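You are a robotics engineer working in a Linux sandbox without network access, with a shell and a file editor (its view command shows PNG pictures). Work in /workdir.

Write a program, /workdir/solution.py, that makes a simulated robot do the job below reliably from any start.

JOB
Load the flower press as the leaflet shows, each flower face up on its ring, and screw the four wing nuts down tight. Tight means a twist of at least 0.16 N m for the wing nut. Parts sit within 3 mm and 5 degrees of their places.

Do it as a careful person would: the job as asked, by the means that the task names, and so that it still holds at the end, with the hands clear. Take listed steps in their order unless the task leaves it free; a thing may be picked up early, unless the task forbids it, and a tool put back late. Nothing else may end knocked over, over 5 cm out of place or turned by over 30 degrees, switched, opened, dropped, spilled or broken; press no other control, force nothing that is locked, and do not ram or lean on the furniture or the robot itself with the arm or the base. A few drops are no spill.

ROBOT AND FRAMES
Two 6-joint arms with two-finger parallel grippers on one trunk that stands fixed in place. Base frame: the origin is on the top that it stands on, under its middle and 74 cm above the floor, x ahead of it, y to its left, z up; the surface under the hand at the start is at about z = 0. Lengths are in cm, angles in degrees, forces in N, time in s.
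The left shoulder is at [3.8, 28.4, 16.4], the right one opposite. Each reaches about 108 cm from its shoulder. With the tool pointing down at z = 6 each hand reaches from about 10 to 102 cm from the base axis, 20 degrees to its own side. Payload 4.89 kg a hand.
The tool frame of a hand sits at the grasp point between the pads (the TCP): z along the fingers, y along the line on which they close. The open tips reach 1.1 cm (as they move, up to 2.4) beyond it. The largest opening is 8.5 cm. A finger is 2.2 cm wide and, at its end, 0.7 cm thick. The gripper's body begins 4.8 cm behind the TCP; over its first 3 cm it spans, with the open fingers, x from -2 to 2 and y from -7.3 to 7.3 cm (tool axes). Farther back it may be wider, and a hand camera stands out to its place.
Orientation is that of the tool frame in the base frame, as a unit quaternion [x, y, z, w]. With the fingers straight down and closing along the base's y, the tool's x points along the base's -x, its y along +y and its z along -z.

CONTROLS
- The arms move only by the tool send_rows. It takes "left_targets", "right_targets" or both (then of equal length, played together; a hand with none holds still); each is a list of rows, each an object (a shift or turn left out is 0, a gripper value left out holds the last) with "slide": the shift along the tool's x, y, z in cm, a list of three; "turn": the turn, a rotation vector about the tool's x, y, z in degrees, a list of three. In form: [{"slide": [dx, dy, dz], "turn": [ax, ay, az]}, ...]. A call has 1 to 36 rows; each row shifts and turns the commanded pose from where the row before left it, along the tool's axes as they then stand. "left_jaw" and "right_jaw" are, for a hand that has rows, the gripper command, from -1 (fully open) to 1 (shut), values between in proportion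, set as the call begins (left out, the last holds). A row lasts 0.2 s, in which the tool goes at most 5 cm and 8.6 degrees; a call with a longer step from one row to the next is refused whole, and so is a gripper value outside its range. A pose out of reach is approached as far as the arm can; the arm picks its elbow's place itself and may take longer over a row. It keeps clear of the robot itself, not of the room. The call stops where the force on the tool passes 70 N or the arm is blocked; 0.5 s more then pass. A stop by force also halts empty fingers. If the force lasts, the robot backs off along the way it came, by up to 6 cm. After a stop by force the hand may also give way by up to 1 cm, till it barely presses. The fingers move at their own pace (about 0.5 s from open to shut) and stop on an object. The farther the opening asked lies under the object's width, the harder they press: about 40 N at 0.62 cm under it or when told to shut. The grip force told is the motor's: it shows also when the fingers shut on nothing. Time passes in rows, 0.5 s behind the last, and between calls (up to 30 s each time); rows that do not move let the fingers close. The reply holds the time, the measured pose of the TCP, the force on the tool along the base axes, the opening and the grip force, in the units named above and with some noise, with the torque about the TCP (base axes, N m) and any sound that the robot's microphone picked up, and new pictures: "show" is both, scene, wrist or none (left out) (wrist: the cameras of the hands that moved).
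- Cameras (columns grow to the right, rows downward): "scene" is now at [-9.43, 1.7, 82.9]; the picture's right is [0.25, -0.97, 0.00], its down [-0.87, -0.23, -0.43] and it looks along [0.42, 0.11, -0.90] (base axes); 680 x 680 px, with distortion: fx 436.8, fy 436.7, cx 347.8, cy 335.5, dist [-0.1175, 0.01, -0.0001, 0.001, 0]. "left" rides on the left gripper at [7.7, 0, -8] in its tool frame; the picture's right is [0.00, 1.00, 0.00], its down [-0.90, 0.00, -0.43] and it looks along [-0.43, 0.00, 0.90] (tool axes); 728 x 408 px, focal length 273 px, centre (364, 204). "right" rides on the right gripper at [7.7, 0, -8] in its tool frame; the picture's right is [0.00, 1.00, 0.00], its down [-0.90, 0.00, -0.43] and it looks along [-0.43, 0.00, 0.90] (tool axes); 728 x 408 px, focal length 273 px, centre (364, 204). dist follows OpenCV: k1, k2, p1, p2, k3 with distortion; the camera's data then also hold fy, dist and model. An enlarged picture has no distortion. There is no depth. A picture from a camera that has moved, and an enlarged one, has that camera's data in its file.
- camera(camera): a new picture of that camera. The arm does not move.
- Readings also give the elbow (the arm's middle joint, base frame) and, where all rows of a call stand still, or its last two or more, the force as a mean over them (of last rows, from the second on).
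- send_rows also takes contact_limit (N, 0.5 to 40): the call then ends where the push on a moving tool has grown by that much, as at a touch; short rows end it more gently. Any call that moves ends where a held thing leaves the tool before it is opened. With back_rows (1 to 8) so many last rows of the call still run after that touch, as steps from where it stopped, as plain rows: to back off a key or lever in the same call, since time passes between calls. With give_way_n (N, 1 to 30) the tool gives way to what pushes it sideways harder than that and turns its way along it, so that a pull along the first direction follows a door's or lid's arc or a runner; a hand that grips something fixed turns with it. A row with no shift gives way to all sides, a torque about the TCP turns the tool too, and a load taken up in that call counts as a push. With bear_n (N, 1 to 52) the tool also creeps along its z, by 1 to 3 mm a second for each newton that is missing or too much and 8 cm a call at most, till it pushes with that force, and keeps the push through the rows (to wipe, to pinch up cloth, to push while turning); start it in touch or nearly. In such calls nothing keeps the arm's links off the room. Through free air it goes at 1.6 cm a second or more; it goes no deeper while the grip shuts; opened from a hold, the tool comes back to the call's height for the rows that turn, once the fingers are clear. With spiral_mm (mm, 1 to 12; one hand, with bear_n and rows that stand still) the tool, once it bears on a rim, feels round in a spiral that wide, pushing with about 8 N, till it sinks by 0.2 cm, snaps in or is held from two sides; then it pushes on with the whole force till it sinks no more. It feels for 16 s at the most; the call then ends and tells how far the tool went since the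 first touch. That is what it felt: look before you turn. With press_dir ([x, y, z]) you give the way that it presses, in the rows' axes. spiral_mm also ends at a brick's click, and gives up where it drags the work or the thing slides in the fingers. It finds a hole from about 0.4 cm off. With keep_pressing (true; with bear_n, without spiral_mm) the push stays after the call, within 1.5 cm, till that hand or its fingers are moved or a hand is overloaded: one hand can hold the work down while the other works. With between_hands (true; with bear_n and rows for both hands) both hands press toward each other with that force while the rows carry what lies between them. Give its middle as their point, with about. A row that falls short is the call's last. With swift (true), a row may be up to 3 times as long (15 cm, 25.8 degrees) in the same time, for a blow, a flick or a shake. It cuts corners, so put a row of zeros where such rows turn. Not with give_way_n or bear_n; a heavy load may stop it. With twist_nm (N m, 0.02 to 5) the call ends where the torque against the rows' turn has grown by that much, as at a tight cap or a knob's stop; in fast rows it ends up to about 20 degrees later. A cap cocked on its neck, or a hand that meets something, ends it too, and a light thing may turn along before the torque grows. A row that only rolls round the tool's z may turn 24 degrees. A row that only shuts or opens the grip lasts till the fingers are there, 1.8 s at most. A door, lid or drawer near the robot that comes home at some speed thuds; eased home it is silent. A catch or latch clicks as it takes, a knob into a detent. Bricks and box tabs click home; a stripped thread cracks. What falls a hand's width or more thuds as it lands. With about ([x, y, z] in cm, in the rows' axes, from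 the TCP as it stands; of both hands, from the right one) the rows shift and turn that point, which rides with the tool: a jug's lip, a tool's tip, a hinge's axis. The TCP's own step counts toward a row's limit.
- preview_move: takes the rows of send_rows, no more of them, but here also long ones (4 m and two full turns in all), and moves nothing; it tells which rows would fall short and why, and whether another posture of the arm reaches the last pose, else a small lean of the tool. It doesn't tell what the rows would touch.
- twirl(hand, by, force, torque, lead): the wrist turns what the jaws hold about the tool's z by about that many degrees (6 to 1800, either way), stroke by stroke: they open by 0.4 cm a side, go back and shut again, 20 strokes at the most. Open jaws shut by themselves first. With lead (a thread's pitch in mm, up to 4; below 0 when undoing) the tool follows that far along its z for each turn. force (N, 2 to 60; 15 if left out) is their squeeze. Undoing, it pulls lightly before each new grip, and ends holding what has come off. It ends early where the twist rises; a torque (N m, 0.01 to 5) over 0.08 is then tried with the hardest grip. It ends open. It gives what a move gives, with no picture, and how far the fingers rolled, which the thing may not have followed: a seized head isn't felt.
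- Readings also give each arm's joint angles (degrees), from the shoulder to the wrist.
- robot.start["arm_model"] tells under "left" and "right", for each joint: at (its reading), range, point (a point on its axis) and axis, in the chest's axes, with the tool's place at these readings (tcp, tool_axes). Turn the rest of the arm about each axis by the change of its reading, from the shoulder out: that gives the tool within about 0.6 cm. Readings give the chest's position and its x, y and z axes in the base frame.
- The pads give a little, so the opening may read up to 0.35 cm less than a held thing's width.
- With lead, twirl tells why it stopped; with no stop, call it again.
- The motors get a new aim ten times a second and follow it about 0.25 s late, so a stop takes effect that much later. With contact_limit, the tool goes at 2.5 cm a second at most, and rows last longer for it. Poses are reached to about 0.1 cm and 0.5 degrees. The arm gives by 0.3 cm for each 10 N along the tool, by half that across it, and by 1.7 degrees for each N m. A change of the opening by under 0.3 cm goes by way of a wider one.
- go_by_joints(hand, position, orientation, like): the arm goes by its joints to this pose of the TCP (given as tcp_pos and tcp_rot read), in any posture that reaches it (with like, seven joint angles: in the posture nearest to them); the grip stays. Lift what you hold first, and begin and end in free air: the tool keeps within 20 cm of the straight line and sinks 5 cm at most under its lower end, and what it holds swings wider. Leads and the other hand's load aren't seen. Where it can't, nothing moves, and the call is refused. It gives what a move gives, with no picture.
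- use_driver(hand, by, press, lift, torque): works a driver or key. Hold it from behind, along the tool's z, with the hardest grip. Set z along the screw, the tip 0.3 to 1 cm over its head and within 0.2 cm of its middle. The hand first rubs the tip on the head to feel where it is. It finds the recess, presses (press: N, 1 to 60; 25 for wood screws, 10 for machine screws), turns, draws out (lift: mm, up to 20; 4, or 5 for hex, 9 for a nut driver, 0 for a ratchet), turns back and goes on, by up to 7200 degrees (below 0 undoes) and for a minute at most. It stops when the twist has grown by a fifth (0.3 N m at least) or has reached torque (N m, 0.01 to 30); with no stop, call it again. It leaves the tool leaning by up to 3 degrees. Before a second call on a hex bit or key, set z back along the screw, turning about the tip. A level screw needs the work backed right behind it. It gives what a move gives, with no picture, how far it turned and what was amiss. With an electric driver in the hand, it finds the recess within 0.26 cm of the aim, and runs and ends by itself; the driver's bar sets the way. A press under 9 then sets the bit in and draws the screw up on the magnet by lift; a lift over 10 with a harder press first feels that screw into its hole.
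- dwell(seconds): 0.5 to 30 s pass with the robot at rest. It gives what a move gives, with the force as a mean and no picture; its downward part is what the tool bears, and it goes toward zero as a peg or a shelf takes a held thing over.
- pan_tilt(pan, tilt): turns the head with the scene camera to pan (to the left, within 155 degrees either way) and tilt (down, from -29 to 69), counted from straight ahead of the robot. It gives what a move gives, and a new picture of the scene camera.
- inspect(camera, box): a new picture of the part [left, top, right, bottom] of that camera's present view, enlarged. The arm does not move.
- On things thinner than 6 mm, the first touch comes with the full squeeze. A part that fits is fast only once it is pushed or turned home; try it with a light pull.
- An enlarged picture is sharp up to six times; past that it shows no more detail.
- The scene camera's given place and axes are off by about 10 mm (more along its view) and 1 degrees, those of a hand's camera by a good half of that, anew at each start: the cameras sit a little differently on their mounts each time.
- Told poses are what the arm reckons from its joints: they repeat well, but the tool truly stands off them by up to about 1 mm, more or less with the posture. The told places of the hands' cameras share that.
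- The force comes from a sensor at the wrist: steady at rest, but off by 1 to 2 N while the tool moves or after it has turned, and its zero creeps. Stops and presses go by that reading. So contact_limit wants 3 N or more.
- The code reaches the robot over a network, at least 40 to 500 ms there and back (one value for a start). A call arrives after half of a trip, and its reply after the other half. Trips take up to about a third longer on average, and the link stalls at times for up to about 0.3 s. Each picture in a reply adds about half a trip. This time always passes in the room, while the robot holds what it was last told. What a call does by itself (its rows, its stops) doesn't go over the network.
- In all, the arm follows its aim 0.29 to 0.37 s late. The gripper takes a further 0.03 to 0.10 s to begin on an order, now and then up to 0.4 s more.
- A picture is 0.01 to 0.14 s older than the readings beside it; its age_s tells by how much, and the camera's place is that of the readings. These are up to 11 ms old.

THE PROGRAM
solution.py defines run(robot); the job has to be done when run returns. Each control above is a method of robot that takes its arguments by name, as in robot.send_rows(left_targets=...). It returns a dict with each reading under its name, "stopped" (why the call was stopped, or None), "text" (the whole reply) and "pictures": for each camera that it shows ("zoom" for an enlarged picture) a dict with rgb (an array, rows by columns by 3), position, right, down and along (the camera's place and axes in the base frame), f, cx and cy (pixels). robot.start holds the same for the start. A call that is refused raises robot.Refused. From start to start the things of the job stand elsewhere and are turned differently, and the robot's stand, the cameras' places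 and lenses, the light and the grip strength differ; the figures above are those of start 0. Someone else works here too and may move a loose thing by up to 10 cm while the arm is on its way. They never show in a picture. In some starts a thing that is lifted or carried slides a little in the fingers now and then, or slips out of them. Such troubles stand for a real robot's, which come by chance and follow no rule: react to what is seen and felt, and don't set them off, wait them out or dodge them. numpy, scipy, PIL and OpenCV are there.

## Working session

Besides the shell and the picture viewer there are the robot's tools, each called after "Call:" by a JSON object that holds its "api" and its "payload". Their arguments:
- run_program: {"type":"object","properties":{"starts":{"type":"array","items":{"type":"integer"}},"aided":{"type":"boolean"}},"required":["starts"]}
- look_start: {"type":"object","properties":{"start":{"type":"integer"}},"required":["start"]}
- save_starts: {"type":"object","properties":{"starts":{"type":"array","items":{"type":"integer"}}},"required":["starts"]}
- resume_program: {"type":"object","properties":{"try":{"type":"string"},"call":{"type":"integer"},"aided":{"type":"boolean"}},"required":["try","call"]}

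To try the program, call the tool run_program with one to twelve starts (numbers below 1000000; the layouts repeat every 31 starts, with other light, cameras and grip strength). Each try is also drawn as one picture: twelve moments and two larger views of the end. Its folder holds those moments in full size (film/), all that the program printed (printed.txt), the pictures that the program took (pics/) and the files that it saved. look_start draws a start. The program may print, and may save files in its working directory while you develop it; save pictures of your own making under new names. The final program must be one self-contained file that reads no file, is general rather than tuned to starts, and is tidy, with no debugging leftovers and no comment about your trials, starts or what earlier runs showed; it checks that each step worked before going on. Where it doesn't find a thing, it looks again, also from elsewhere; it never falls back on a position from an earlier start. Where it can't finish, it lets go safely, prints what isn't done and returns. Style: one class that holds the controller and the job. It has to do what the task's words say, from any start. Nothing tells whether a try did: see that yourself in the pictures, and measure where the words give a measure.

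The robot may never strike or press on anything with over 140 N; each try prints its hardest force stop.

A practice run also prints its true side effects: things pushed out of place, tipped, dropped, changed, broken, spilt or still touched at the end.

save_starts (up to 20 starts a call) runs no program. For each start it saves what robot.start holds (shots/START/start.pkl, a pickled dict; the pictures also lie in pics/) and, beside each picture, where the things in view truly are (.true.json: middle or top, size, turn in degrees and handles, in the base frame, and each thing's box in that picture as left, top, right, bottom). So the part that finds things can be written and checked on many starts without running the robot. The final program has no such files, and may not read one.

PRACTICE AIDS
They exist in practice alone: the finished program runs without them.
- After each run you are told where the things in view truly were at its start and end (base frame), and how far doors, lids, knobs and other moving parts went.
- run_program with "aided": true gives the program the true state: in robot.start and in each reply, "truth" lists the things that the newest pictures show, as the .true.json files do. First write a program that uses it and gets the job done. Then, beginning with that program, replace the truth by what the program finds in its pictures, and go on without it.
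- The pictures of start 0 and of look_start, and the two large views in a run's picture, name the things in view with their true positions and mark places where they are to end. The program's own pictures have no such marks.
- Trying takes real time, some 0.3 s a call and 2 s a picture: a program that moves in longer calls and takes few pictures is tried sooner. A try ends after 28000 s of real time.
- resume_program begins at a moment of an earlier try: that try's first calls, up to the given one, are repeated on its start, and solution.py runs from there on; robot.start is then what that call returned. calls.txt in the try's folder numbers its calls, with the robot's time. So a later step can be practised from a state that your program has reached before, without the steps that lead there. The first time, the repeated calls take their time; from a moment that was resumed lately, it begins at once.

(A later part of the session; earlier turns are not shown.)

Call:
{"api": "run_program", "payload": {"starts": [18,19,20,21,23,16]}}

```text
start 18: the program ran to its end; ended at 211 s after 166 calls; force stops 0; side effects: none; picture: runs/068_start18/film.png
truly, at the start (base frame, cm): blotter pad middle [23.2, 28.0, 2.9], turned -67.0 degrees; blotter pad middle [23.8, 56.0, 2.9], turned -79.0 degrees; blotter pad middle [43.7, 42.0, 2.9], turned -92.0 degrees; daisy head middle [42.8, 19.3, 2.3], turned -94.0 degrees; daisy head middle [42.3, 12.1, 2.3], turned -94.0 degrees; daisy head middle [41.9, 4.9, 2.3], turned -94.0 degrees; daisy head middle [41.4, -2.3, 2.3], turned -94.0 degrees; gerbera head middle [40.9, -10.3, 2.3], turned -94.0 degrees; press top board middle [20.5, -1.0, 4.6], turned -71.0 degrees; washer middle [23.9, -20.1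, 1.9], turned -94.0 degrees; washer middle [28.9, -20.4, 1.9], turned -94.0 degrees; washer middle [33.9, -20.8, 1.9], turned -94.0 degrees; washer middle [38.9, -21.1, 1.9], turned -94.0 degrees; wing nut middle [47.1, -26.9, 1.0], turned -123.0 degrees; wing nut middle [45.1, -21.5, 1.0], turned 23.0 degrees; wing nut middle [12.5, -16.6, 1.0], turned 126.0 degrees
truly, at the end (base frame, cm): blotter pad middle [23.2, 28.0, 2.9], turned -67.0 degrees; blotter pad middle [23.8, 56.0, 2.9], turned -79.0 degrees; blotter pad middle [30.5, 13.1, 2.2], turned -90.0 degrees; daisy head middle [42.8, 19.3, 2.3], turned -94.0 degrees; daisy head middle [42.3, 12.1, 2.3], turned -94.0 degrees; daisy head middle [41.9, 4.9, 2.3], turned -94.0 degrees; daisy head middle [41.4, -2.3, 2.3], turned -94.0 degrees; gerbera head middle [40.9, -10.3, 2.3], turned -94.0 degrees; press top board middle [19.3, -3.6, 4.6], turned -96.0 degrees; washer middle [23.9, -20.1, 1.9], turned -94.0 degrees; washer middle [28.9, -20.4, 1.9], turned -94.0 degrees; washer middle [33.9, -20.8, 1.9], turned -94.0 degrees; washer middle [38.9, -21.1, 1.9], turned -94.0 degrees; wing nut middle [47.1, -26.9, 1.0], turned -123.0 degrees; wing nut middle [45.1, -21.5, 1.0], turned 23.0 degrees; wing nut middle [12.5, -16.6, 1.0], turned 126.0 degrees
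pad laid
board taken again

start 19: the program ran to its end; ended at 275 s after 201 calls; force stops 0; side effects: none; picture: runs/068_start19/film.png
truly, at the start (base frame, cm): blotter pad middle [21.3, 29.0, 2.9], turned -90.0 degrees; blotter pad middle [36.1, 56.3, 2.9], turned -90.0 degrees; blotter pad middle [48.8, 39.3, 2.9], turned -93.0 degrees; daisy head middle [44.3, 27.3, 2.3], turned -91.0 degrees; daisy head middle [44.3, 20.1, 2.3], turned -91.0 degrees; daisy head middle [44.2, 12.9, 2.3], turned -91.0 degrees; daisy head middle [44.1, 5.7, 2.3], turned -91.0 degrees; gerbera head middle [44.1, -2.3, 2.3], turned -91.0 degrees; press top board middle [30.4, -6.1, 4.6], turned -80.0 degrees; washer middle [25.8, -22.0, 1.9], turned -86.0 degrees; washer middle [30.8, -21.6, 1.9], turned -86.0 degrees; washer middle [35.8, -21.3, 1.9], turned -86.0 degrees; washer middle [40.8, -20.9, 1.9], turned -86.0 degrees; wing nut middle [17.5, -14.3, 1.0], turned 4.0 degrees; wing nut middle [12.4, -26.2, 1.0], turned 71.0 degrees; wing nut middle [44.1, -31.2, 0.7], turned -170.0 degrees
truly, at the end (base frame, cm): blotter pad middle [30.4, 13.0, 2.2], turned -90.0 degrees; blotter pad middle [36.1, 56.3, 2.9], turned -90.0 degrees; blotter pad middle [48.8, 39.3, 2.9], turned -93.0 degrees; daisy head middle [44.3, 27.3, 2.3], turned -91.0 degrees; daisy head middle [44.3, 20.1, 2.3], turned -91.0 degrees; daisy head middle [44.2, 12.9, 2.3], turned -91.0 degrees; daisy head middle [44.1, 5.7, 2.3], turned -91.0 degrees; gerbera head middle [44.1, -2.3, 2.3], turned -91.0 degrees; press top board middle [30.5, 13.1, 4.6], turned -90.0 degrees; washer middle [25.8, -22.0, 1.9], turned -86.0 degrees; washer middle [30.8, -21.6,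 1.9], turned -86.0 degrees; washer middle [35.8, -21.3, 1.9], turned -86.0 degrees; washer middle [40.8, -20.9, 1.9], turned -86.0 degrees; wing nut middle [17.5, -14.3, 1.0], turned 4.0 degrees; wing nut middle [12.4, -26.2, 1.0], turned 71.0 degrees; wing nut middle [14.2, -31.7, 1.0], turned -38.0 degrees
nut laid

start 20: the program crashed; ended at 346 s after 192 calls; force stops 0; side effects: none; picture: runs/068_start20/film.png
truly, at the start (base frame, cm): blotter pad middle [14.9, 23.0, 2.9], turned -125.0 degrees; blotter pad middle [24.2, 51.7, 2.9], turned -98.0 degrees; blotter pad middle [44.6, 41.6, 2.9], turned -112.0 degrees; daisy head middle [47.0, 20.9, 2.3], turned -97.0 degrees; daisy head middle [46.1, 13.8, 2.3], turned -97.0 degrees; daisy head middle [45.2, 6.6, 2.3], turned -97.0 degrees; daisy head middle [44.3, -0.5, 2.3], turned -97.0 degrees; gerbera head middle [43.4, -8.5, 2.3], turned -97.0 degrees; press top board middle [28.7, -7.3, 4.6], turned -79.0 degrees; washer middle [22.4, -24.7, 1.9], turned -85.0 degrees; washer middle [27.4, -24.3, 1.9], turned -85.0 degrees; washer middle [32.4, -23.8, 1.9], turned -85.0 degrees; washer middle [37.3, -23.3, 1.9], turned -85.0 degrees; wing nut middle [12.7, -1.6, 1.0], turned -148.0 degrees; wing nut middle [42.7, -14.9, 1.0], turned 174.0 degrees; wing nut middle [45.7, -23.0, 1.0], turned 40.0 degrees
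truly, at the end (base frame, cm): blotter pad middle [15.0, 22.9, 2.9], turned -117.0 degrees; blotter pad middle [24.2, 51.7, 2.9], turned -98.0 degrees; blotter pad middle [44.6, 41.6, 2.9], turned -112.0 degrees; daisy head middle [47.0, 20.9, 2.3], turned -97.0 degrees; daisy head middle [46.1, 13.8, 2.3], turned -97.0 degrees; daisy head middle [45.2, 6.6, 2.3], turned -97.0 degrees; daisy head middle [44.3, -0.5, 2.3], turned -97.0 degrees; gerbera head middle [43.4, -8.5, 2.3], turned -97.0 degrees; press top board middle [28.7, -7.3, 4.6], turned -79.0 degrees; washer middle [22.4, -24.7, 1.9], turned -85.0 degrees; washer middle [27.4, -24.3, 1.9], turned -85.0 degrees; washer middle [32.4, -23.8, 1.9], turned -85.0 degrees; washer middle [37.3, -23.3, 1.9], turned -85.0 degrees; wing nut middle [12.7, -1.6, 1.0], turned -148.0 degrees; wing nut middle [15.9, -35.1, 1.0], turned -141.0 degrees; peg board middle [45.2, 6.2, 1.0], turned -97.0 degrees
Trying again: no hand has room to take a pad to the press
Trying again: no hand has room to take a pad to the press
Trying again: no hand has room to take a pad to the press
Trying again: no hand has room to take a pad to the press
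Trying again: no hand has room to take a pad to the press
Traceback (most recent call last):
  File "solution.py", line 2052, in run
    s.forget(*[p for p in s.known('pad') if p.pose[0,3]>18]); s.attempt(s.lay_pad); print('pad laid')
                                                              ~~~~~~~~~^^^^^^^^^^^
  File "solution.py", line 1939, in attempt
    return step(*arguments)
  File "solution.py", line 1329, in lay_pad
    self.require(plan, "no hand has room to take a pad to the press")
    ~~~~~~~~~~~~^^^^^^^^^^^^^^^^^^^^^^^^^^^^^^^^^^^^^^^^^^^^^^^^^^^^^
  File "solution.py", line 456, in require
    raise RuntimeError(trouble)
RuntimeError: no hand has room to take a pad to the press

start 21: the program ran to its end; ended at 249 s after 204 calls; force stops 0; side effects: none; picture: runs/068_start21/film.png
truly, at the start (base frame, cm): blotter pad middle [25.5, 31.3, 2.9], turned -75.0 degrees; blotter pad middle [33.5, 55.0, 2.9], turned -94.0 degrees; blotter pad middle [53.3, 38.2, 2.9], turned -80.0 degrees; daisy head middle [44.3, 20.3, 2.3], turned -93.0 degrees; daisy head middle [44.0, 13.1, 2.3], turned -93.0 degrees; daisy head middle [43.7, 5.9, 2.3], turned -93.0 degrees; daisy head middle [43.3, -1.3, 2.3], turned -93.0 degrees; gerbera head middle [43.0, -9.3, 2.3], turned -93.0 degrees; press top board middle [28.8, -4.7, 4.6], turned -98.0 degrees; washer middle [18.7, -20.3, 1.9], turned -89.0 degrees; washer middle [23.7, -20.2, 1.9], turned -89.0 degrees; washer middle [28.7, -20.1, 1.9], turned -89.0 degrees; washer middle [33.7, -19.9, 1.9], turned -89.0 degrees; wing nut middle [7.7, -3.8, 1.0], turned -2.0 degrees; wing nut middle [55.2, -30.6, 1.0], turned -55.0 degrees; wing nut middle [13.7, -27.6, 1.0], turned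 51.0 degrees
truly, at the end (base frame, cm): blotter pad middle [30.5, 13.0, 2.2], turned -90.0 degrees; blotter pad middle [33.5, 55.0, 2.9], turned -94.0 degrees; blotter pad middle [53.3, 38.2, 2.9], turned -80.0 degrees; daisy head middle [44.3, 20.3, 2.3], turned -93.0 degrees; daisy head middle [44.0, 13.1, 2.3], turned -93.0 degrees; daisy head middle [43.7, 5.9, 2.3], turned -93.0 degrees; daisy head middle [43.3, -1.3, 2.3], turned -93.0 degrees; gerbera head middle [43.0, -9.3, 2.3], turned -93.0 degrees; press top board middle [30.5, 13.0, 4.6], turned -90.0 degrees; washer middle [18.7, -20.3, 1.9], turned -89.0 degrees; washer middle [23.7, -20.2, 1.9], turned -89.0 degrees; washer middle [28.7, -20.1, 1.9], turned -89.0 degrees; washer middle [33.7, -19.9, 1.9], turned -89.0 degrees; wing nut middle [7.7, -3.8, 1.0], turned -2.0 degrees; wing nut middle [55.2, -30.6, 1.0], turned -55.0 degrees; wing nut middle [13.7, -27.6, 1.0], turned 51.0 degrees
nut laid

start 23: the program ran to its end; ended at 287 s after 199 calls; force stops 0; side effects: none; picture: runs/068_start23/film.png
truly, at the start (base frame, cm): blotter pad middle [23.9, 32.1, 2.9], turned -95.0 degrees; blotter pad middle [26.8, 55.4, 2.9], turned -83.0 degrees; blotter pad middle [47.5, 37.2, 2.9], turned -81.0 degrees; daisy head middle [39.3, 24.4, 2.3], turned -87.0 degrees; daisy head middle [39.6, 17.2, 2.3], turned -87.0 degrees; daisy head middle [40.0, 10.0, 2.3], turned -87.0 degrees; daisy head middle [40.4, 2.8, 2.3], turned -87.0 degrees; gerbera head middle [40.8, -5.2, 2.3], turned -87.0 degrees; press top board middle [19.2, -3.7, 4.6], turned -92.0 degrees; washer middle [20.0, -22.2, 1.9], turned -90.0 degrees; washer middle [25.0, -22.2, 1.9],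 turned -90.0 degrees; washer middle [30.0, -22.2, 1.9], turned -90.0 degrees; washer middle [35.0, -22.2, 1.9], turned -90.0 degrees; wing nut middle [40.5, -19.4, 1.0], turned -49.0 degrees; wing nut middle [32.8, -4.9, 1.0], turned 126.0 degrees; wing nut middle [8.5, -19.4, 1.0], turned 163.0 degrees
truly, at the end (base frame, cm): blotter pad middle [23.9, 32.1, 2.9], turned -95.0 degrees; blotter pad middle [25.4, 13.0, 2.2], turned -180.0 degrees; blotter pad middle [47.5, 37.2, 2.9], turned -81.0 degrees; daisy head middle [39.3, 24.4, 2.3], turned -87.0 degrees; daisy head middle [39.6, 17.2, 2.3], turned -87.0 degrees; daisy head middle [40.0, 10.0, 2.3], turned -87.0 degrees; daisy head middle [40.4, 2.8, 2.3], turned -87.0 degrees; gerbera head middle [40.8, -5.2, 2.3], turned -87.0 degrees; press top board middle [25.5, 12.9, 4.6], turned -90.0 degrees; washer middle [20.0, -22.2, 1.9], turned -90.0 degrees; washer middle [25.0, -22.2, 1.9], turned -90.0 degrees; washer middle [30.0, -22.2, 1.9], turned -90.0 degrees; washer middle [35.0, -22.2, 1.9], turned -90.0 degrees; wing nut middle [40.5, -19.4, 1.0], turned -49.0 degrees; wing nut middle [32.8, -4.9, 1.0], turned 126.0 degrees; wing nut middle [8.5, -19.4, 1.0], turned 163.0 degrees
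nut laid

start 16: the program ran to its end; ended at 578 s after 441 calls; force stops 0; side effects: none; picture: runs/068_start16/film.png
truly, at the start (base frame, cm): blotter pad middle [27.3, 30.8, 2.9], turned -87.0 degrees; blotter pad middle [25.2, 56.2, 2.9], turned -79.0 degrees; blotter pad middle [49.0, 42.3, 2.9], turned -101.0 degrees; daisy head middle [44.1, 28.7, 2.3], turned -88.0 degrees; daisy head middle [44.4, 21.5, 2.3], turned -88.0 degrees; daisy head middle [44.7, 14.3, 2.3], turned -88.0 degrees; daisy head middle [45.0, 7.1, 2.3], turned -88.0 degrees; gerbera head middle [45.3, -0.9, 2.3], turned -88.0 degrees; press top board middle [31.1, -5.7, 4.6], turned -93.0 degrees; washer middle [22.9, -20.5, 1.9], turned -88.0 degrees; washer middle [27.8, -20.3, 1.9], turned -88.0 degrees; washer middle [32.8, -20.2, 1.9], turned -88.0 degrees; washer middle [37.8, -20.0, 1.9], turned -88.0 degrees; wing nut middle [47.5, -33.5, 1.0], turned -109.0 degrees; wing nut middle [45.0, -22.8, 1.0], turned -72.0 degrees; wing nut middle [10.3, -23.3, 1.0], turned 151.0 degrees
truly, at the end (base frame, cm): blotter pad middle [27.3, 30.8, 2.9], turned -87.0 degrees; blotter pad middle [25.2, 56.2, 2.9], turned -79.0 degrees; blotter pad middle [49.0, 42.3, 2.9], turned -101.0 degrees; daisy head middle [44.1, 28.7, 2.3], turned -88.0 degrees; daisy head middle [44.4, 21.5, 2.3], turned -88.0 degrees; daisy head middle [44.7, 14.3, 2.3], turned -88.0 degrees; gerbera head middle [45.3, -0.9, 2.3], turned -88.0 degrees; press top board middle [31.1, -5.7, 4.6], turned -93.0 degrees; washer middle [22.9, -20.5, 1.9], turned -88.0 degrees; washer middle [27.8, -20.3, 1.9], turned -88.0 degrees; washer middle [32.0, -36.0, 0.3], turned 82.0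 degrees; washer middle [32.0, -36.1, 0.1], turned -87.0 degrees; wing nut middle [47.5, -33.5, 1.0], turned -109.0 degrees; wing nut middle [45.0, -22.8, 1.0], turned -72.0 degrees; wing nut middle [10.3, -23.3, 1.0], turned 151.0 degrees; wing nut middle [16.2, -29.1, 1.0], turned -122.0 degrees
gentle 2.3 z 2.0 5.0N w 2.35 at [-0.02  0.01  1.54] tips False
ERR 1 the washer did not come along
gentle 1.2 z 2.0 3.4N w 2.35 at [-0.06  0.01  1.47] tips False
gentle 2.3 z 0.2 3.4N w 2.35 at [0.01 0.01 2.13] tips True -> 3.1N True -> 3.4N True
gentle 4.5 z 0.2 6.8N w 2.29 at [-0.08  0.01  2.11] tips True -> 7.1N True -> 6.6N True
gentle 1.2 z 0.2 3.8N w 2.41 at [0.08 0.01 1.88] tips False -> 4.1N True -> 3.7N True
gentle 2.3 z 0.2 4.3N w 2.41 at [0.04 0.01 1.93] tips False -> 4.1N True -> 4.8N True
gentle 4.5 z 0.2 4.2N w 2.29 at [0.   0.   2.09] tips True -> 4.3N True -> 5.0N True
gentle 1.2 z 0.2 4.1N w 2.35 at [-0.07  0.01  2.12] tips True -> 3.9N True -> 3.7N True
gentle 2.3 z 0.2 4.2N w 2.41 at [0.01 0.01 2.02] tips True -> 3.4N True -> 3.4N True
gentle 4.5 z 0.2 5.5N w 2.32 at [0.02 0.01 1.92] tips False -> 5.3N True -> 5.6N True
gentle 1.2 z 0.2 3.4N w 2.35 at [-0.12  0.01  2.1 ] tips True -> 2.9N True -> 3.2N True
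```

```bash
cd /workdir && ls src dev | head -150 && wc -l src/*.py && ls runs | tail -20
```

```text
dev:
b1.py
b2.py
b3.py
b4.py
b5.py
b6.py
b7.py
b8.py
b9.py
bench.py
e1.py
e10.py
e11.py
e12.py
e13.py
e14.py
e15.py
e16.py
e17.py
e18.py
e19.py
e2.py
e20.py
e21.py
e3.py
e4.py
e5.py
e6.py
e60.py
e61.py
e7.py
e70.py
e71.py
e72.py
e73.py
e74.py
e8.py
e80.py
e9.py
ed.py
final.py
full.py
hooks.py
lib.py
m1.py
m2.py
m3.py
mk.sh
mont.py
o1.py
o10.py
o11.py
o12.py
o13.py
o14.py
o15.py
o2.py
o20.py
o21.py
o22.py
o3.py
o4.py
o5.py
o6.py
o7.py
o8.py
o9.py
off.py
pm.py
res.py
solution_058.py
solution_060.py
src_052
src_057
src_058
src_060
src_066
t1.py
vis.py
which.py

src:
00_head.py
10_geom.py
15_clear.py
20_motion.py
30_vision.py
35_find.py
40_survey.py
50_pads.py
55_pick.py
60_board.py
65_bolts.py
80_job.py
   116 src/00_head.py
   138 src/10_geom.py
   196 src/15_clear.py
    96 src/20_motion.py
   208 src/30_vision.py
   172 src/35_find.py
   219 src/40_survey.py
   209 src/50_pads.py
   358 src/55_pick.py
    42 src/60_board.py
   143 src/65_bolts.py
    88 src/80_job.py
  1985 total
065_start36
065_start40
065_start41
065_start42
066_start16
066_start17
066_start18
066_start19
066_start20
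066_start21
066_start22
066_start23
066_start24
066_start25
068_start16
068_start18
068_start19
068_start20
068_start21
068_start23
```

```bash
cd /workdir && cat src/00_head.py && cat src/50_pads.py
```

```text
"""Loads the flower press: pad, daisies, pad, gerbera, pad, top board, washers, wing nuts."""
from collections import namedtuple
from contextlib import suppress
from functools import partial
from itertools import combinations, islice, product, takewhile
from types import SimpleNamespace

import cv2
import numpy as np
from scipy import ndimage
from scipy.optimize import least_squares
from scipy.spatial.transform import Rotation

UP = np.array([0.0, 0.0, 1.0])
ORIGIN = (0.0, 0.0, 0.0)
NO_LOAD = np.zeros((0, 4))
OTHER = {"left": "right", "right": "left"}
CORNERS = ((1, 1), (1, -1), (-1, -1), (-1, 1))
CROSSWISE = ((1, 1), (-1, -1), (1, -1), (-1, 1))

# Sizes of the parts, in cm.
BASE_HALF, BASE_TOP, BEVEL = 8.0, 1.8, 0.13
BOLT_OFFSET, BOLT_TOP, BOLT_TIP_RADIUS = 6.2, 7.7, 0.3
BLOCK_HALF, BLOCK_TOP = 4.5, 2.5
PAD_HALF, PAD_SIDE_HALF, PAD_THICK = 7.4, 4.2, 0.7
RING_OFFSET, RING_RADIUS, MIDDLE_RING_RADIUS = 2.915, 2.245, 2.955
BOARD_HALF, BOARD_THICK, BOARD_RING_RADIUS = 8.0, 1.2, 4.09
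FLOWER_THICK, HEART_HEIGHT, FLOWER_TOP = 0.5, 0.3, 2.3
WASHER_RADIUS, WASHER_HOLE, WASHER_THICK, WASHER_TOP, WASHER_SPACING = 1.2, 0.42, 0.2, 2.0, 5.0
BOSS_HEIGHT, BOSS_RADIUS, BOSS_FOOT_RADIUS, BORE_RADIUS, THREAD_PITCH = 1.0, 0.72, 0.84, 0.43, 0.125
WING_OUTLINE = ((0.7, -0.7), (1.35, -0.48), (1.87, 0.42), (1.72, 0.9), (1.45, 1.08), (1.05, 0.97), (0.6, 0.03))
WING_THICK = 0.26
POT_RADIUS, POT_TOP = 7.0, 13.0
LEAFLET_HALF, LEAFLET_LENGTH, LEAFLET_SLOPE = 21.0, 33.0, 54.0

# Parts that are gripped from above: their width between the fingers, how far under that the fingers are told
# to go, the force in N that a gentle grip must reach, how far the finger tips reach below the face that is
# measured, that face's height above the part's foot, how far above that face the fingers bear, and the
# heights that the part may lie on.
Grip = namedtuple("Grip", "width squeeze gentle depth face bearing rests")
GRIPS = {
    "daisy": Grip(4.0, 0.11, 0.45, 0.5, HEART_HEIGHT, 0, (2.0, 0, 1.0)),
    "gerbera": Grip(5.44, 0.11, 0.45, 0.5, HEART_HEIGHT, 0, (2.0, 0, 1.0)),
    "board": Grip(3.0, 3.0, 0, -0.6, BOARD_THICK, 0, (BLOCK_TOP, 0)),
    "washer": Grip(2.4, 0.15, 2.3, 0.85, WASHER_THICK, 0, (1.8, 0, 0.8)),
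    "nut": Grip(1.5, 0.8, 0, 0.8, BOSS_HEIGHT, -0.4, (0, 0.8)),
    "wings": Grip(3.8, 0.65, 0, 0.75, BOSS_HEIGHT, 0.42, (0, 0.8)),
}
FINGER_HALF, FLOWER_LEEWAY = 1.1, 0.23
# The seeming shift that tells of a slide in the fingers, and how far a part that misses a bolt sinks on its tip.
SLIDE_SHOWS, TIP_TAPER = 0.14, 0.15
# How far the idle arm may be swung outward, and how far a hand may lean to reach in beside an arm's foot.
SWINGS, LEANS = (0, 90, 145), (0, -20, -35, -50, -62)
# How far a hand may lean either way to stand a nut up.
RIGHTING_LEANS = (-70, 20)
# The distance from an arm's foot at which its elbow is neither straight nor folded.
EASY_REACH = 50.0
# Pinching a pad: the openings of the fingers, how far they reach over its edge, and its slope in degrees.
SCOOP_OPENING, LOWER_OPENING, PAD_DEPTH, PAD_SLOPE = 4.0, 2.8, 1.6, 31.0
# Turning a pad on its block: the opening of the fingers, the force in N on their tips, and the turn in degrees.
WIDE_OPENING, TURN_PRESS, PAD_TURN = 8.0, 4, 25
# Turning a wing nut: the two openings of the fingers, the wrist angle at which a stroke ends, and the twist in N m.
ASTRIDE_WINGS, CLEAR_OF_WINGS, STROKE_END, AIMED_TWIST = 2.1, 4.8, 100, 0.24
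TRIES = 6

# The room that each thing takes: middles and half sizes of boxes, from the middle of its upper face.
BOXES = {
    "stack": [((0, 0, -3), (8, 8, 3))],
    "bolts": [((6.2 * x, 6.2 * y, 3), (0.4, 0.4, 2.9)) for x, y in CORNERS],
    "pad": [((0, 0, -2), half) for half in ((7.4, 4.2, 2), (4.2, 7.4, 2), (6.2, 6.2, 2))],
    "block": [((0, 0, -2), (4.5, 4.5, 2))],
    "board": [((0, 0, -2), (8, 8, 2)), ((0, 0, 1.5), (1.5, 1.5, 1.5))],
    "daisy": [((0, 0, -1.5), (2, 2, 1.5))],
    "gerbera": [((0, 0, -1.5), (2.7, 2.7, 1.5))],
    "washer": [((0, 0, -1), (1.2, 1.2, 1))],
    "nut": [((0, 0, 0), (1.9, 0.9, 1.5))],
    "lid": [((0, 0, 1.5), (1.5, 1.5, 1.5))],
    "fitted nut": [((0, 0, 0), (1.9, 1.9, 1.2))],
    "pot": [((0, 0, -6), half) for half in ((7.5, 3.2, 8), (3.2, 7.5, 8), (5.8, 5.8, 8))],
    "leaflet": [((16.5, 0, -1), (17.5, 22, 1.5))],
    "wall": [((20, 0, 0), (20, 200, 200))],
}

# Colours are log(red / green) and log(blue / green).
TABLE_COLOUR = (-0.21, -0.16)
LIGHTER, GREENER = (1, 1, 1), (-1, 1, 0)
# Which of x, y, z and the turns about them a fit may change.
LEVEL, FLOATING, TIPPING, FREE = [0, 1, 5], [0, 1, 2, 5], [0, 1, 3, 4], [0, 1, 2, 3, 4, 5]


class FlowerPress:
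    """Controller and job. Poses are 4x4 matrices in the base frame, in cm."""

    def __init__(self, robot):
        self.robot = robot
        self.now = dict(robot.start)
        self.arms = {hand: self.read_arm(hand) for hand in ("left", "right")}
        self.things, self.rail_places, self.failed_grips = [], [], []
        self.press = {}
        self.stack = self.bolts = self.rail = self.held = None
        self.level = BASE_TOP
        self.pad_shift = np.eye(4)
        self.busy, self.swing = "left", 0
        self.load = {hand: NO_LOAD for hand in self.arms}
        pictures = robot.start["pictures"]
        self.mounts = {hand: np.linalg.inv(self.pose(hand)) @ self.told_pose(pictures[hand]) for hand in self.arms}
        self.corrections = {camera: np.eye(4) for camera in pictures}
        self.offsets = {camera: np.zeros(3) for camera in pictures}
        self.gains = {camera: np.ones(3) for camera in pictures}
        for camera, picture in pictures.items():
            self.balance_colours(camera, picture)
        self.whole = {camera: self.view(camera, picture) for camera, picture in pictures.items()}
        self.models = self.make_models()
        self.finders = {"pad": self.find_pads, "board": self.find_boards, "daisy": self.find_daisies,
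                        "gerbera": self.find_gerberas, "washer": self.find_washers, "nut": self.find_nuts}

    # ---------------------------------------------------------------- pads

    def pinch_pose(self, side, flip, lift, tilt, depth, opening, pivot):
        """Tool pose whose lower finger carries the edge of a pad.

        side is the pad's frame when it lies flat: origin under its middle, x away from the hand. The
        pad is raised by the angle lift about a line pivot beyond its middle, the fingers slope by
        tilt and reach depth past the edge. flip picks the side of the hand that the camera is on.
        """
        edge = np.array([pivot, 0, 0]) + self.spin((0, 1, 0), lift) @ (-PAD_HALF - pivot, 0, 0)
        along, _, across = self.spin((0, 1, 0), tilt).T
        position = edge + across * opening / 2 - along * (self.tip_reach(opening) - depth)
        return side @ self.frame(position, np.array([np.cross(flip * across, along), flip * across, along]).T)

    def scoop_path(self, pad, turn, flip):
        """Tool poses that bring a finger under a pad's overhanging edge and raise that edge."""
        side = self.flat((*pad[:2, 3], BLOCK_TOP), self.yaw_of(pad) + turn)
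        under = self.pinch_pose(side, flip, -1.5, 45, 2.0, SCOOP_OPENING, BLOCK_HALF)
        outside = self.shifted(under, -2.7 * side[:3, 0])
        raised = [self.pinch_pose(side, flip, lift, tilt, depth, SCOOP_OPENING, BLOCK_HALF)
                  for lift, tilt, depth in ((2, 43, 2.2), (8, 40, 2.5), (16, 35, 2.9))]
        pinched = self.pinch_pose(side, flip, PAD_SLOPE, PAD_SLOPE, 3.3, PAD_THICK, BLOCK_HALF)
        return [self.shifted(outside, 5 * UP), outside, under, *raised, pinched, self.shifted(pinched, 4 * UP - side[:3, 0])]

    def lowering_path(self, side, flip, depth):
        """Tool poses that let the raised edge of a pad down and slide the finger out from under it."""
        return [self.pinch_pose(side @ self.frame((-back, 0, 0)), flip, lift, tilt, min(depth, most), LOWER_OPENING, PAD_HALF)
                for lift, tilt, most, back in ((25, 34, 2, 0.25), (19, 38, 1.8, 0.25), (14, 41, 1.6, 0.25), (10, 43, 1.4, 0.3),
                                               (7, 45, 1.2, 0.35), (4.5, 45, 0.8, 0.35), (3, 45, 0.3, 0.35), (2.5, 45, -1, 0.35))]

    def pad_seat(self, hand, turn, height):
        return self.press[hand] @ self.flat((0, 0, height - BASE_TOP), turn)

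    def tilted_pad(self, seat):
        """Pose of a pad's upper face when its far edge stands on a seat and its near edge is raised."""
        return self.nudged(seat, (PAD_HALF, 0, 0, 0, PAD_SLOPE, 0)) @ self.frame((-PAD_HALF, 0, PAD_THICK))

    def pad_grip(self, flip):
        """The usual pose of a pinched pad in the tool's frame, and spheres that cover the pad."""
        grip = np.linalg.inv(self.pinch_pose(np.eye(4), flip, PAD_SLOPE, PAD_SLOPE, PAD_DEPTH, PAD_THICK, PAD_HALF))
        grip = grip @ self.tilted_pad(np.eye(4))
        spots = [(x, y, -PAD_THICK / 2) for x, y in product(np.linspace(-6.6, 6.6, 7), repeat=2) if abs(x) + abs(y) < 11.5]
        return grip, np.c_[self.apply(grip, spots), np.full(len(spots), 0.9)]

    def pad_hover(self, seat, grip):
        shift = (BOLT_TOP + 1.5 - seat[2, 3]) * UP - 0.7 * seat[:3, 0]
        return self.shifted(self.tilted_pad(seat), shift) @ np.linalg.inv(grip)

    def pad_plans(self, pads, height):
        """Choices of pad, hand and sides, those with the most room for taking and laying it first."""
        plans = []
        for hand, flip in product(self.arms, (1, -1)):
            grip, load = self.pad_grip(flip)
            seats = []
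            for turn in (0, 90, 180, 270):
                seat = self.pad_seat(hand, turn, height)
                hover = self.pad_hover(seat, grip)
                path = self.line(hover, *self.lowering_path(seat, flip, PAD_DEPTH))
                room = self.clearance(hand, path, LOWER_OPENING, (self.stack, "table", "parked"), -0.6)
                if room > -0.6:
                    seats.append((min(room, self.in_view(hand, hover, seat[:3, 3]) - 4), seat, hover))
            for pad, turn in product(pads, (0, 90, 180, 270)):
                path = self.scoop_path(pad.pose, turn, flip)
                steps = self.line(*path[:3], *path[-2:])
                if self.clearance(hand, steps, SCOOP_OPENING, (pad, "parked"), -0.6) > -0.6:
                    free = self.clearance(hand, steps, SCOOP_OPENING, (pad, "table", "parked"))
                    self.load[hand] = load
                    lifted = self.clearance(hand, path[-1:], PAD_THICK, (pad, "parked")) + 0.8
                    self.load[hand] = NO_LOAD
                    for room, seat, hover in seats if lifted > -0.6 else ():
                        change = np.abs(self.inverse(hand, hover) - self.inverse(hand, path[-1])).max()
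                        plans.append(SimpleNamespace(merit=min(room, free, lifted, 1.5) - change / 200, pad=pad, hand=hand,
                                                     flip=flip, turn=turn, seat=seat, hover=hover, path=path))
        return sorted(plans, key=lambda plan: -plan.merit)

    def plan_pad(self, pads, height):
        """A way to take a pad to the press that the arm can follow to its end, or None."""
        for least, self.swing in product((-0.5, -np.inf), SWINGS):
            for plan in takewhile(lambda plan: plan.merit > least, self.pad_plans(pads, height)[:15]):
                hand = plan.hand
                self.take_over(hand)
                self.load[hand] = self.pad_grip(plan.flip)[1]
                carry = next(self.routes(hand, plan.path[-1], plan.hover, PAD_THICK, (plan.pad,)), None)
                self.load[hand] = NO_LOAD
                lowering = self.lowering_path(self.shifted(plan.seat, -0.3 * UP - 0.5 * plan.seat[:3, 0]), plan.flip, PAD_DEPTH)
                if carry and self.way_to(hand, *plan.path, *carry[1:], *lowering, opening=SCOOP_OPENING):
                    return plan
        return None

    def measure_pad(self, hand, pad):
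        """Corrects the pose of a pad on its block; a pad that isn't there is forgotten."""
        expected = self.flat((*pad.pose[:2, 3], BLOCK_TOP + PAD_THICK), self.yaw_of(pad.pose))
        pad.pose, share = self.fit([self.zoom(hand, pad.pose[:3, 3], 8)], "pad", expected)
        self.debug("close", share, self.coordinates(pad.pose))
        if share < 0.5:
            self.forget(pad)
            raise RuntimeError("a pad is not where it was")

    def turning_path(self, pad, yaw, turn):
        """Tool poses that set the tips of the open fingers on a pad and turn it."""
        touching = self.pointing_down((*pad.pose[:2, 3], BLOCK_TOP + PAD_THICK + self.tip_reach(WIDE_OPENING)), yaw)
        return [self.shifted(touching, 10 * UP), touching, self.nudged(touching, (0, 0, 0, 0, 0, -turn))]

    def turn_pad(self, pads):
        """Turns a pad on its block, so that a hand can get at one of its sides."""
        self.swing = SWINGS[-1]
        for pad, turn in product(pads, (PAD_TURN, -PAD_TURN)):
            lying, pad.pose = pad.pose, pad.pose @ self.flat(ORIGIN, turn)
            helps, pad.pose = self.pad_plans([pad], self.level), lying
            for hand, yaw in product(self.arms, range(0, 360, 45)) if helps else ():
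                path = self.turning_path(pad, yaw, turn)
                if self.clearance(hand, self.line(*path), WIDE_OPENING, (pad, "parked")) < 0.5:
                    continue
                self.take_over(hand)
                if self.way_to(hand, *path, opening=WIDE_OPENING):
                    self.travel(hand, path[0], WIDE_OPENING)
                    self.measure_pad(hand, pad)
                    self.move(hand, self.shifted(self.turning_path(pad, yaw, turn)[1], 0.3 * UP), step=0.5, contact_limit=5)
                    self.call("send_rows", **{hand + "_targets": [{}] * 8}, bear_n=TURN_PRESS)
                    show(self, hand, "pressing")
                    self.roll(hand, -turn, 2.0, bear_n=TURN_PRESS)
                    show(self, hand, "turned")
                    self.slide(hand, 14 * UP, step=2)
                    self.forget(pad)
                    self.take_stock(self.look(hand))
                    return
        raise RuntimeError("no hand has room to take a pad to the press")

    def seen_by_head(self, hand, expected, free):
        """A pad's pose near the press as the head camera sees it, in the reckoning of a hand, or None."""
        to_head = self.press["scene"] @ np.linalg.inv(self.press[hand])
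        expected = to_head @ expected
        view = self.zoom("scene", expected[:3, 3], 10)
        chart = self.chart(view, expected, 10, 0.12)
        for pose in self.find_rings(chart, np.hypot(*self.grid(chart, 10)) < 4):
            turn = self.wrap(self.yaw_of(np.linalg.inv(expected) @ pose), 90)
            pose, share = self.fit([view], "pad", self.frame(pose[:3, 3], expected[:3, :3] @ self.spin(UP, turn)), free)
            self.debug("head sees", share)
            if share > 0.5:
                return np.linalg.inv(to_head) @ pose
        return None

    def pinch_pad(self, plan):
        """Measures a pad on its block, slips a finger under its edge and lifts it."""
        hand, pad = plan.hand, plan.pad
        self.travel(hand, plan.path[0], SCOOP_OPENING)
        self.measure_pad(hand, pad)
        path = self.scoop_path(pad.pose, plan.turn, plan.flip)
        self.move(hand, *path[:2], contact_limit=10)
        self.require(not self.now["stopped"] and not self.move(hand, path[2], step=0.8, contact_limit=8),
                     "a finger does not get under the pad")
        self.move(hand, *path[3:-1], step=1.3, swing=4)
        grip, spheres = self.pad_grip(plan.flip)
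        self.held = SimpleNamespace(hand=hand, kind="pad", pose=grip, width=PAD_THICK, back=path[:-3:-1],
                                    opening=SCOOP_OPENING, away=path[-3::-1], watched=False)
        self.set_jaws(hand, 0)
        self.move(hand, path[-1], step=1.5)
        pad.kind, pad.pose = "block", self.shifted(pad.pose, -PAD_THICK * UP)
        self.require(self.still_held(hand), "the pad did not come along")
        self.load[hand] = spheres

    def lower_pad(self, hand, seat):
        """Lets the far edge of the held pad down between the bolts; False if it catches on them."""
        rise = BOLT_TOP - seat[2, 3]
        for stages in ((rise, 0.7), (1.5, 0.55)), ((0.25, 0.3),):
            seen = self.seen_by_head(hand, self.pose(hand) @ self.held.pose, LEVEL)
            self.require(seen is not None, "the head camera does not see the held pad")
            self.debug("grip change", self.coordinates(np.linalg.inv(self.pose(hand) @ self.held.pose) @ seen))
            self.held.pose = np.linalg.inv(self.pose(hand)) @ seen
            for height, back in stages:
                goal = self.shifted(self.tilted_pad(seat), height * UP - back * seat[:3, 0]) @ np.linalg.inv(self.held.pose)
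                self.move(hand, goal, step=0.5, swing=3, contact_limit=5)
                show(self, hand, "down")
                if self.gap(self.pose(hand), goal)[0] > 0.5:
                    return False
        return True

    def lay_pad(self):
        top = self.stack.pose[2, 3]
        plan = self.plan_pad(self.stock("pad"), self.level)
        if plan is None:
            self.turn_pad(self.known("pad"))
            plan = self.plan_pad(self.stock("pad"), self.level)
        self.require(plan, "no hand has room to take a pad to the press")
        hand, seat = plan.hand, plan.seat
        self.debug("plan", plan.merit, hand, plan.pad.pose[:2, 3], plan.flip, plan.turn, self.yaw_of(seat))
        self.pinch_pad(plan)
        self.travel(hand, plan.hover)
        for tries_left in (2, 1, 0):
            if self.lower_pad(hand, seat):
                break
            self.slide(hand, (plan.hover[2, 3] - self.pose(hand)[2, 3]) * UP)
            self.require(tries_left, "the pad catches on the bolts")
        tips = self.apply(np.linalg.inv(self.held.pose), (0, 0, self.tip_reach(PAD_THICK)))
        path = self.lowering_path(seat @ self.frame((0, tips[1], top - self.level)), plan.flip, PAD_HALF + tips[0] + 0.2)
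        self.release(hand, LOWER_OPENING)
        self.move(hand, *path, step=0.6, swing=4)
        self.move(hand, self.shifted(path[-1], 7 * UP - 3 * seat[:3, 0]), step=2)
        place = self.pad_seat(hand, 0, top + PAD_THICK)
        seen = self.seen_by_head(hand, place, FREE)
        if seen is None:
            self.park(hand)
            seen = self.seen_by_head(hand, place, FREE)
        if seen is not None: self.debug("laid pad", self.coordinates(np.linalg.inv(place) @ seen))
        if seen is None or (np.abs(self.coordinates(np.linalg.inv(place) @ seen)) > (0.5, 0.5, 1.0, 4, 4, 5)).any():
            raise LookupError("the pad is not to be seen on its place in the press")
        self.level = top + PAD_THICK
        self.stack.pose = self.shifted(self.stack.pose, PAD_THICK * UP)
```

```bash
cd /workdir && ls runs/068_start20 runs/068_start20/pics | head -80; grep -vE "preview|brass|sight|stroke|held at" runs/068_start20/log.txt | cut -c1-220 | head -80
```

```text
runs/068_start20:
calls.txt
ck_s1_100.pkl
film
film.png
log.txt
pics
printed.txt
solution.py
text.txt

runs/068_start20/pics:
000_left.json
000_left.png
000_right.json
000_right.png
000_scene.json
000_scene.png
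008_scene.json
008_scene.png
013_zoom.json
013_zoom.png
018_zoom.json
018_zoom.png
022_zoom.json
022_zoom.png
027_zoom.json
027_zoom.png
032_zoom.json
032_zoom.png
037_zoom.json
037_zoom.png
041_zoom.json
041_zoom.png
046_zoom.json
046_zoom.png
051_right.json
051_right.png
056_right.json
056_right.png
061_right.json
061_right.png
068_zoom.json
068_zoom.png
074_zoom.json
074_zoom.png
078_zoom.json
078_zoom.png
083_zoom.json
083_zoom.png
088_zoom.json
088_zoom.png
093_zoom.json
093_zoom.png
097_zoom.json
097_zoom.png
102_zoom.json
102_zoom.png
107_left.json
107_left.png
112_left.json
112_left.png
116_left.json
116_left.png
120_zoom.json
120_zoom.png
129_zoom.json
129_zoom.png
135_right.json
135_right.png
143_right.json
143_right.png
147_zoom.json
147_zoom.png
154_right.json
154_right.png
162_right.json
162_right.png
166_zoom.json
166_zoom.png
[54s #39] readings right [ 0.03  0.01 -0.01  0.04 -0.02] 0.018
[54s #39] calibrate right 8 [ 0.28  0.55 -1.73  0.12  0.03  0.01] [30.49 13.04  1.8 ] 0.015 0.013
[120s #85] readings left [-0.05  0.    0.02 -0.07 -0.02] 0.021
[120s #85] calibrate left 8 [-0.09  0.1  -0.62 -0.43  0.    0.44] [30.47 13.09  1.8 ] 0.028 0.018
[151s #100] head [ 0.12 -0.25 -0.86  0.12  0.33 -0.21] 0.006
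[151s #100] [('pot', 59, 61), ('leaflet', 51, 3), ('wall', 71, 3), ('stack', 30, 13), ('bolts', 30, 13), ('pad', 24, 52), ('pad', 45, 42), ('board', 29, -7), ('daisy', 45, 7), ('daisy', 47, 21), ('daisy', 46, 14), ('dais
[151s #100] checkpoint s1
[171s #107] close 1.0 [14.93 23.08  3.2   0.    0.   54.79]
[179s #109] pressing right [15.0, 23.23, 4.46] F [-0.5, -1.3, 4.3] T [-0.1, 0.03, 0.01] w 8.04 1.6 
[183s #110] turned right [15.05, 23.18, 4.48] F [1.0, 0.1, 3.9] T [-0.03, 0.21, -0.02] w 8.04 0.0 
[185s #112] SETBACK no hand has room to take a pad to the press
[203s #123] close 1.0 [14.99 23.05  3.2   0.    0.   55.8 ]
[211s #125] pressing right [15.01, 23.13, 4.47] F [-1.5, 1.0, 4.3] T [-0.06, -0.06, 0.01] w 8.04 1.4 
[214s #126] turned right [15.0, 23.11, 4.48] F [0.4, 0.1, 5.2] T [0.01, 0.1, -0.08] w 8.04 1.2 
[217s #128] SETBACK no hand has room to take a pad to the press
[235s #139] close 0.994 [15.02 22.94  3.2   0.    0.   59.  ]
[243s #141] pressing right [15.04, 22.79, 4.45] F [-0.5, -1.4, 4.7] T [-0.03, -0.01, 0.02] w 8.04 1.6 
[247s #142] turned right [15.05, 22.81, 4.46] F [1.2, -0.1, 5.8] T [-0.01, 0.15, -0.09] w 8.04 1.1 
[249s #144] SETBACK no hand has room to take a pad to the press
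[267s #155] close 1.0 [14.95 22.89  3.2   0.    0.   59.75]
[275s #157] pressing right [14.97, 22.92, 4.45] F [0.0, -0.2, 3.4] T [-0.06, 0.02, 0.01] w 8.04 1.0 
[279s #158] turned right [15.0, 22.92, 4.46] F [1.1, -0.3, 2.9] T [0.03, 0.15, -0.01] w 8.04 0.4 
[281s #160] SETBACK no hand has room to take a pad to the press
[299s #171] close 0.994 [14.97 22.9   3.2   0.    0.   60.05]
[307s #173] pressing right [15.0, 22.93, 4.46] F [-0.4, -1.7, 4.4] T [-0.03, 0.04, 0.01] w 8.08 2.2 
[311s #174] turned right [15.02, 22.97, 4.47] F [1.3, -0.4, 4.8] T [0.04, 0.22, -0.08] w 8.04 1.4 
[313s #176] SETBACK no hand has room to take a pad to the press
[331s #187] close 1.0 [15.01 22.92  3.2   0.    0.   62.24]
[339s #189] pressing right [14.97, 22.97, 4.46] F [-0.7, 0.5, 4.6] T [0.0, 0.02, -0.02] w 8.04 1.1 
[343s #190] turned right [14.98, 22.94, 4.46] F [1.7, -0.3, 5.4] T [0.02, 0.21, -0.09] w 8.04 0.7 
```

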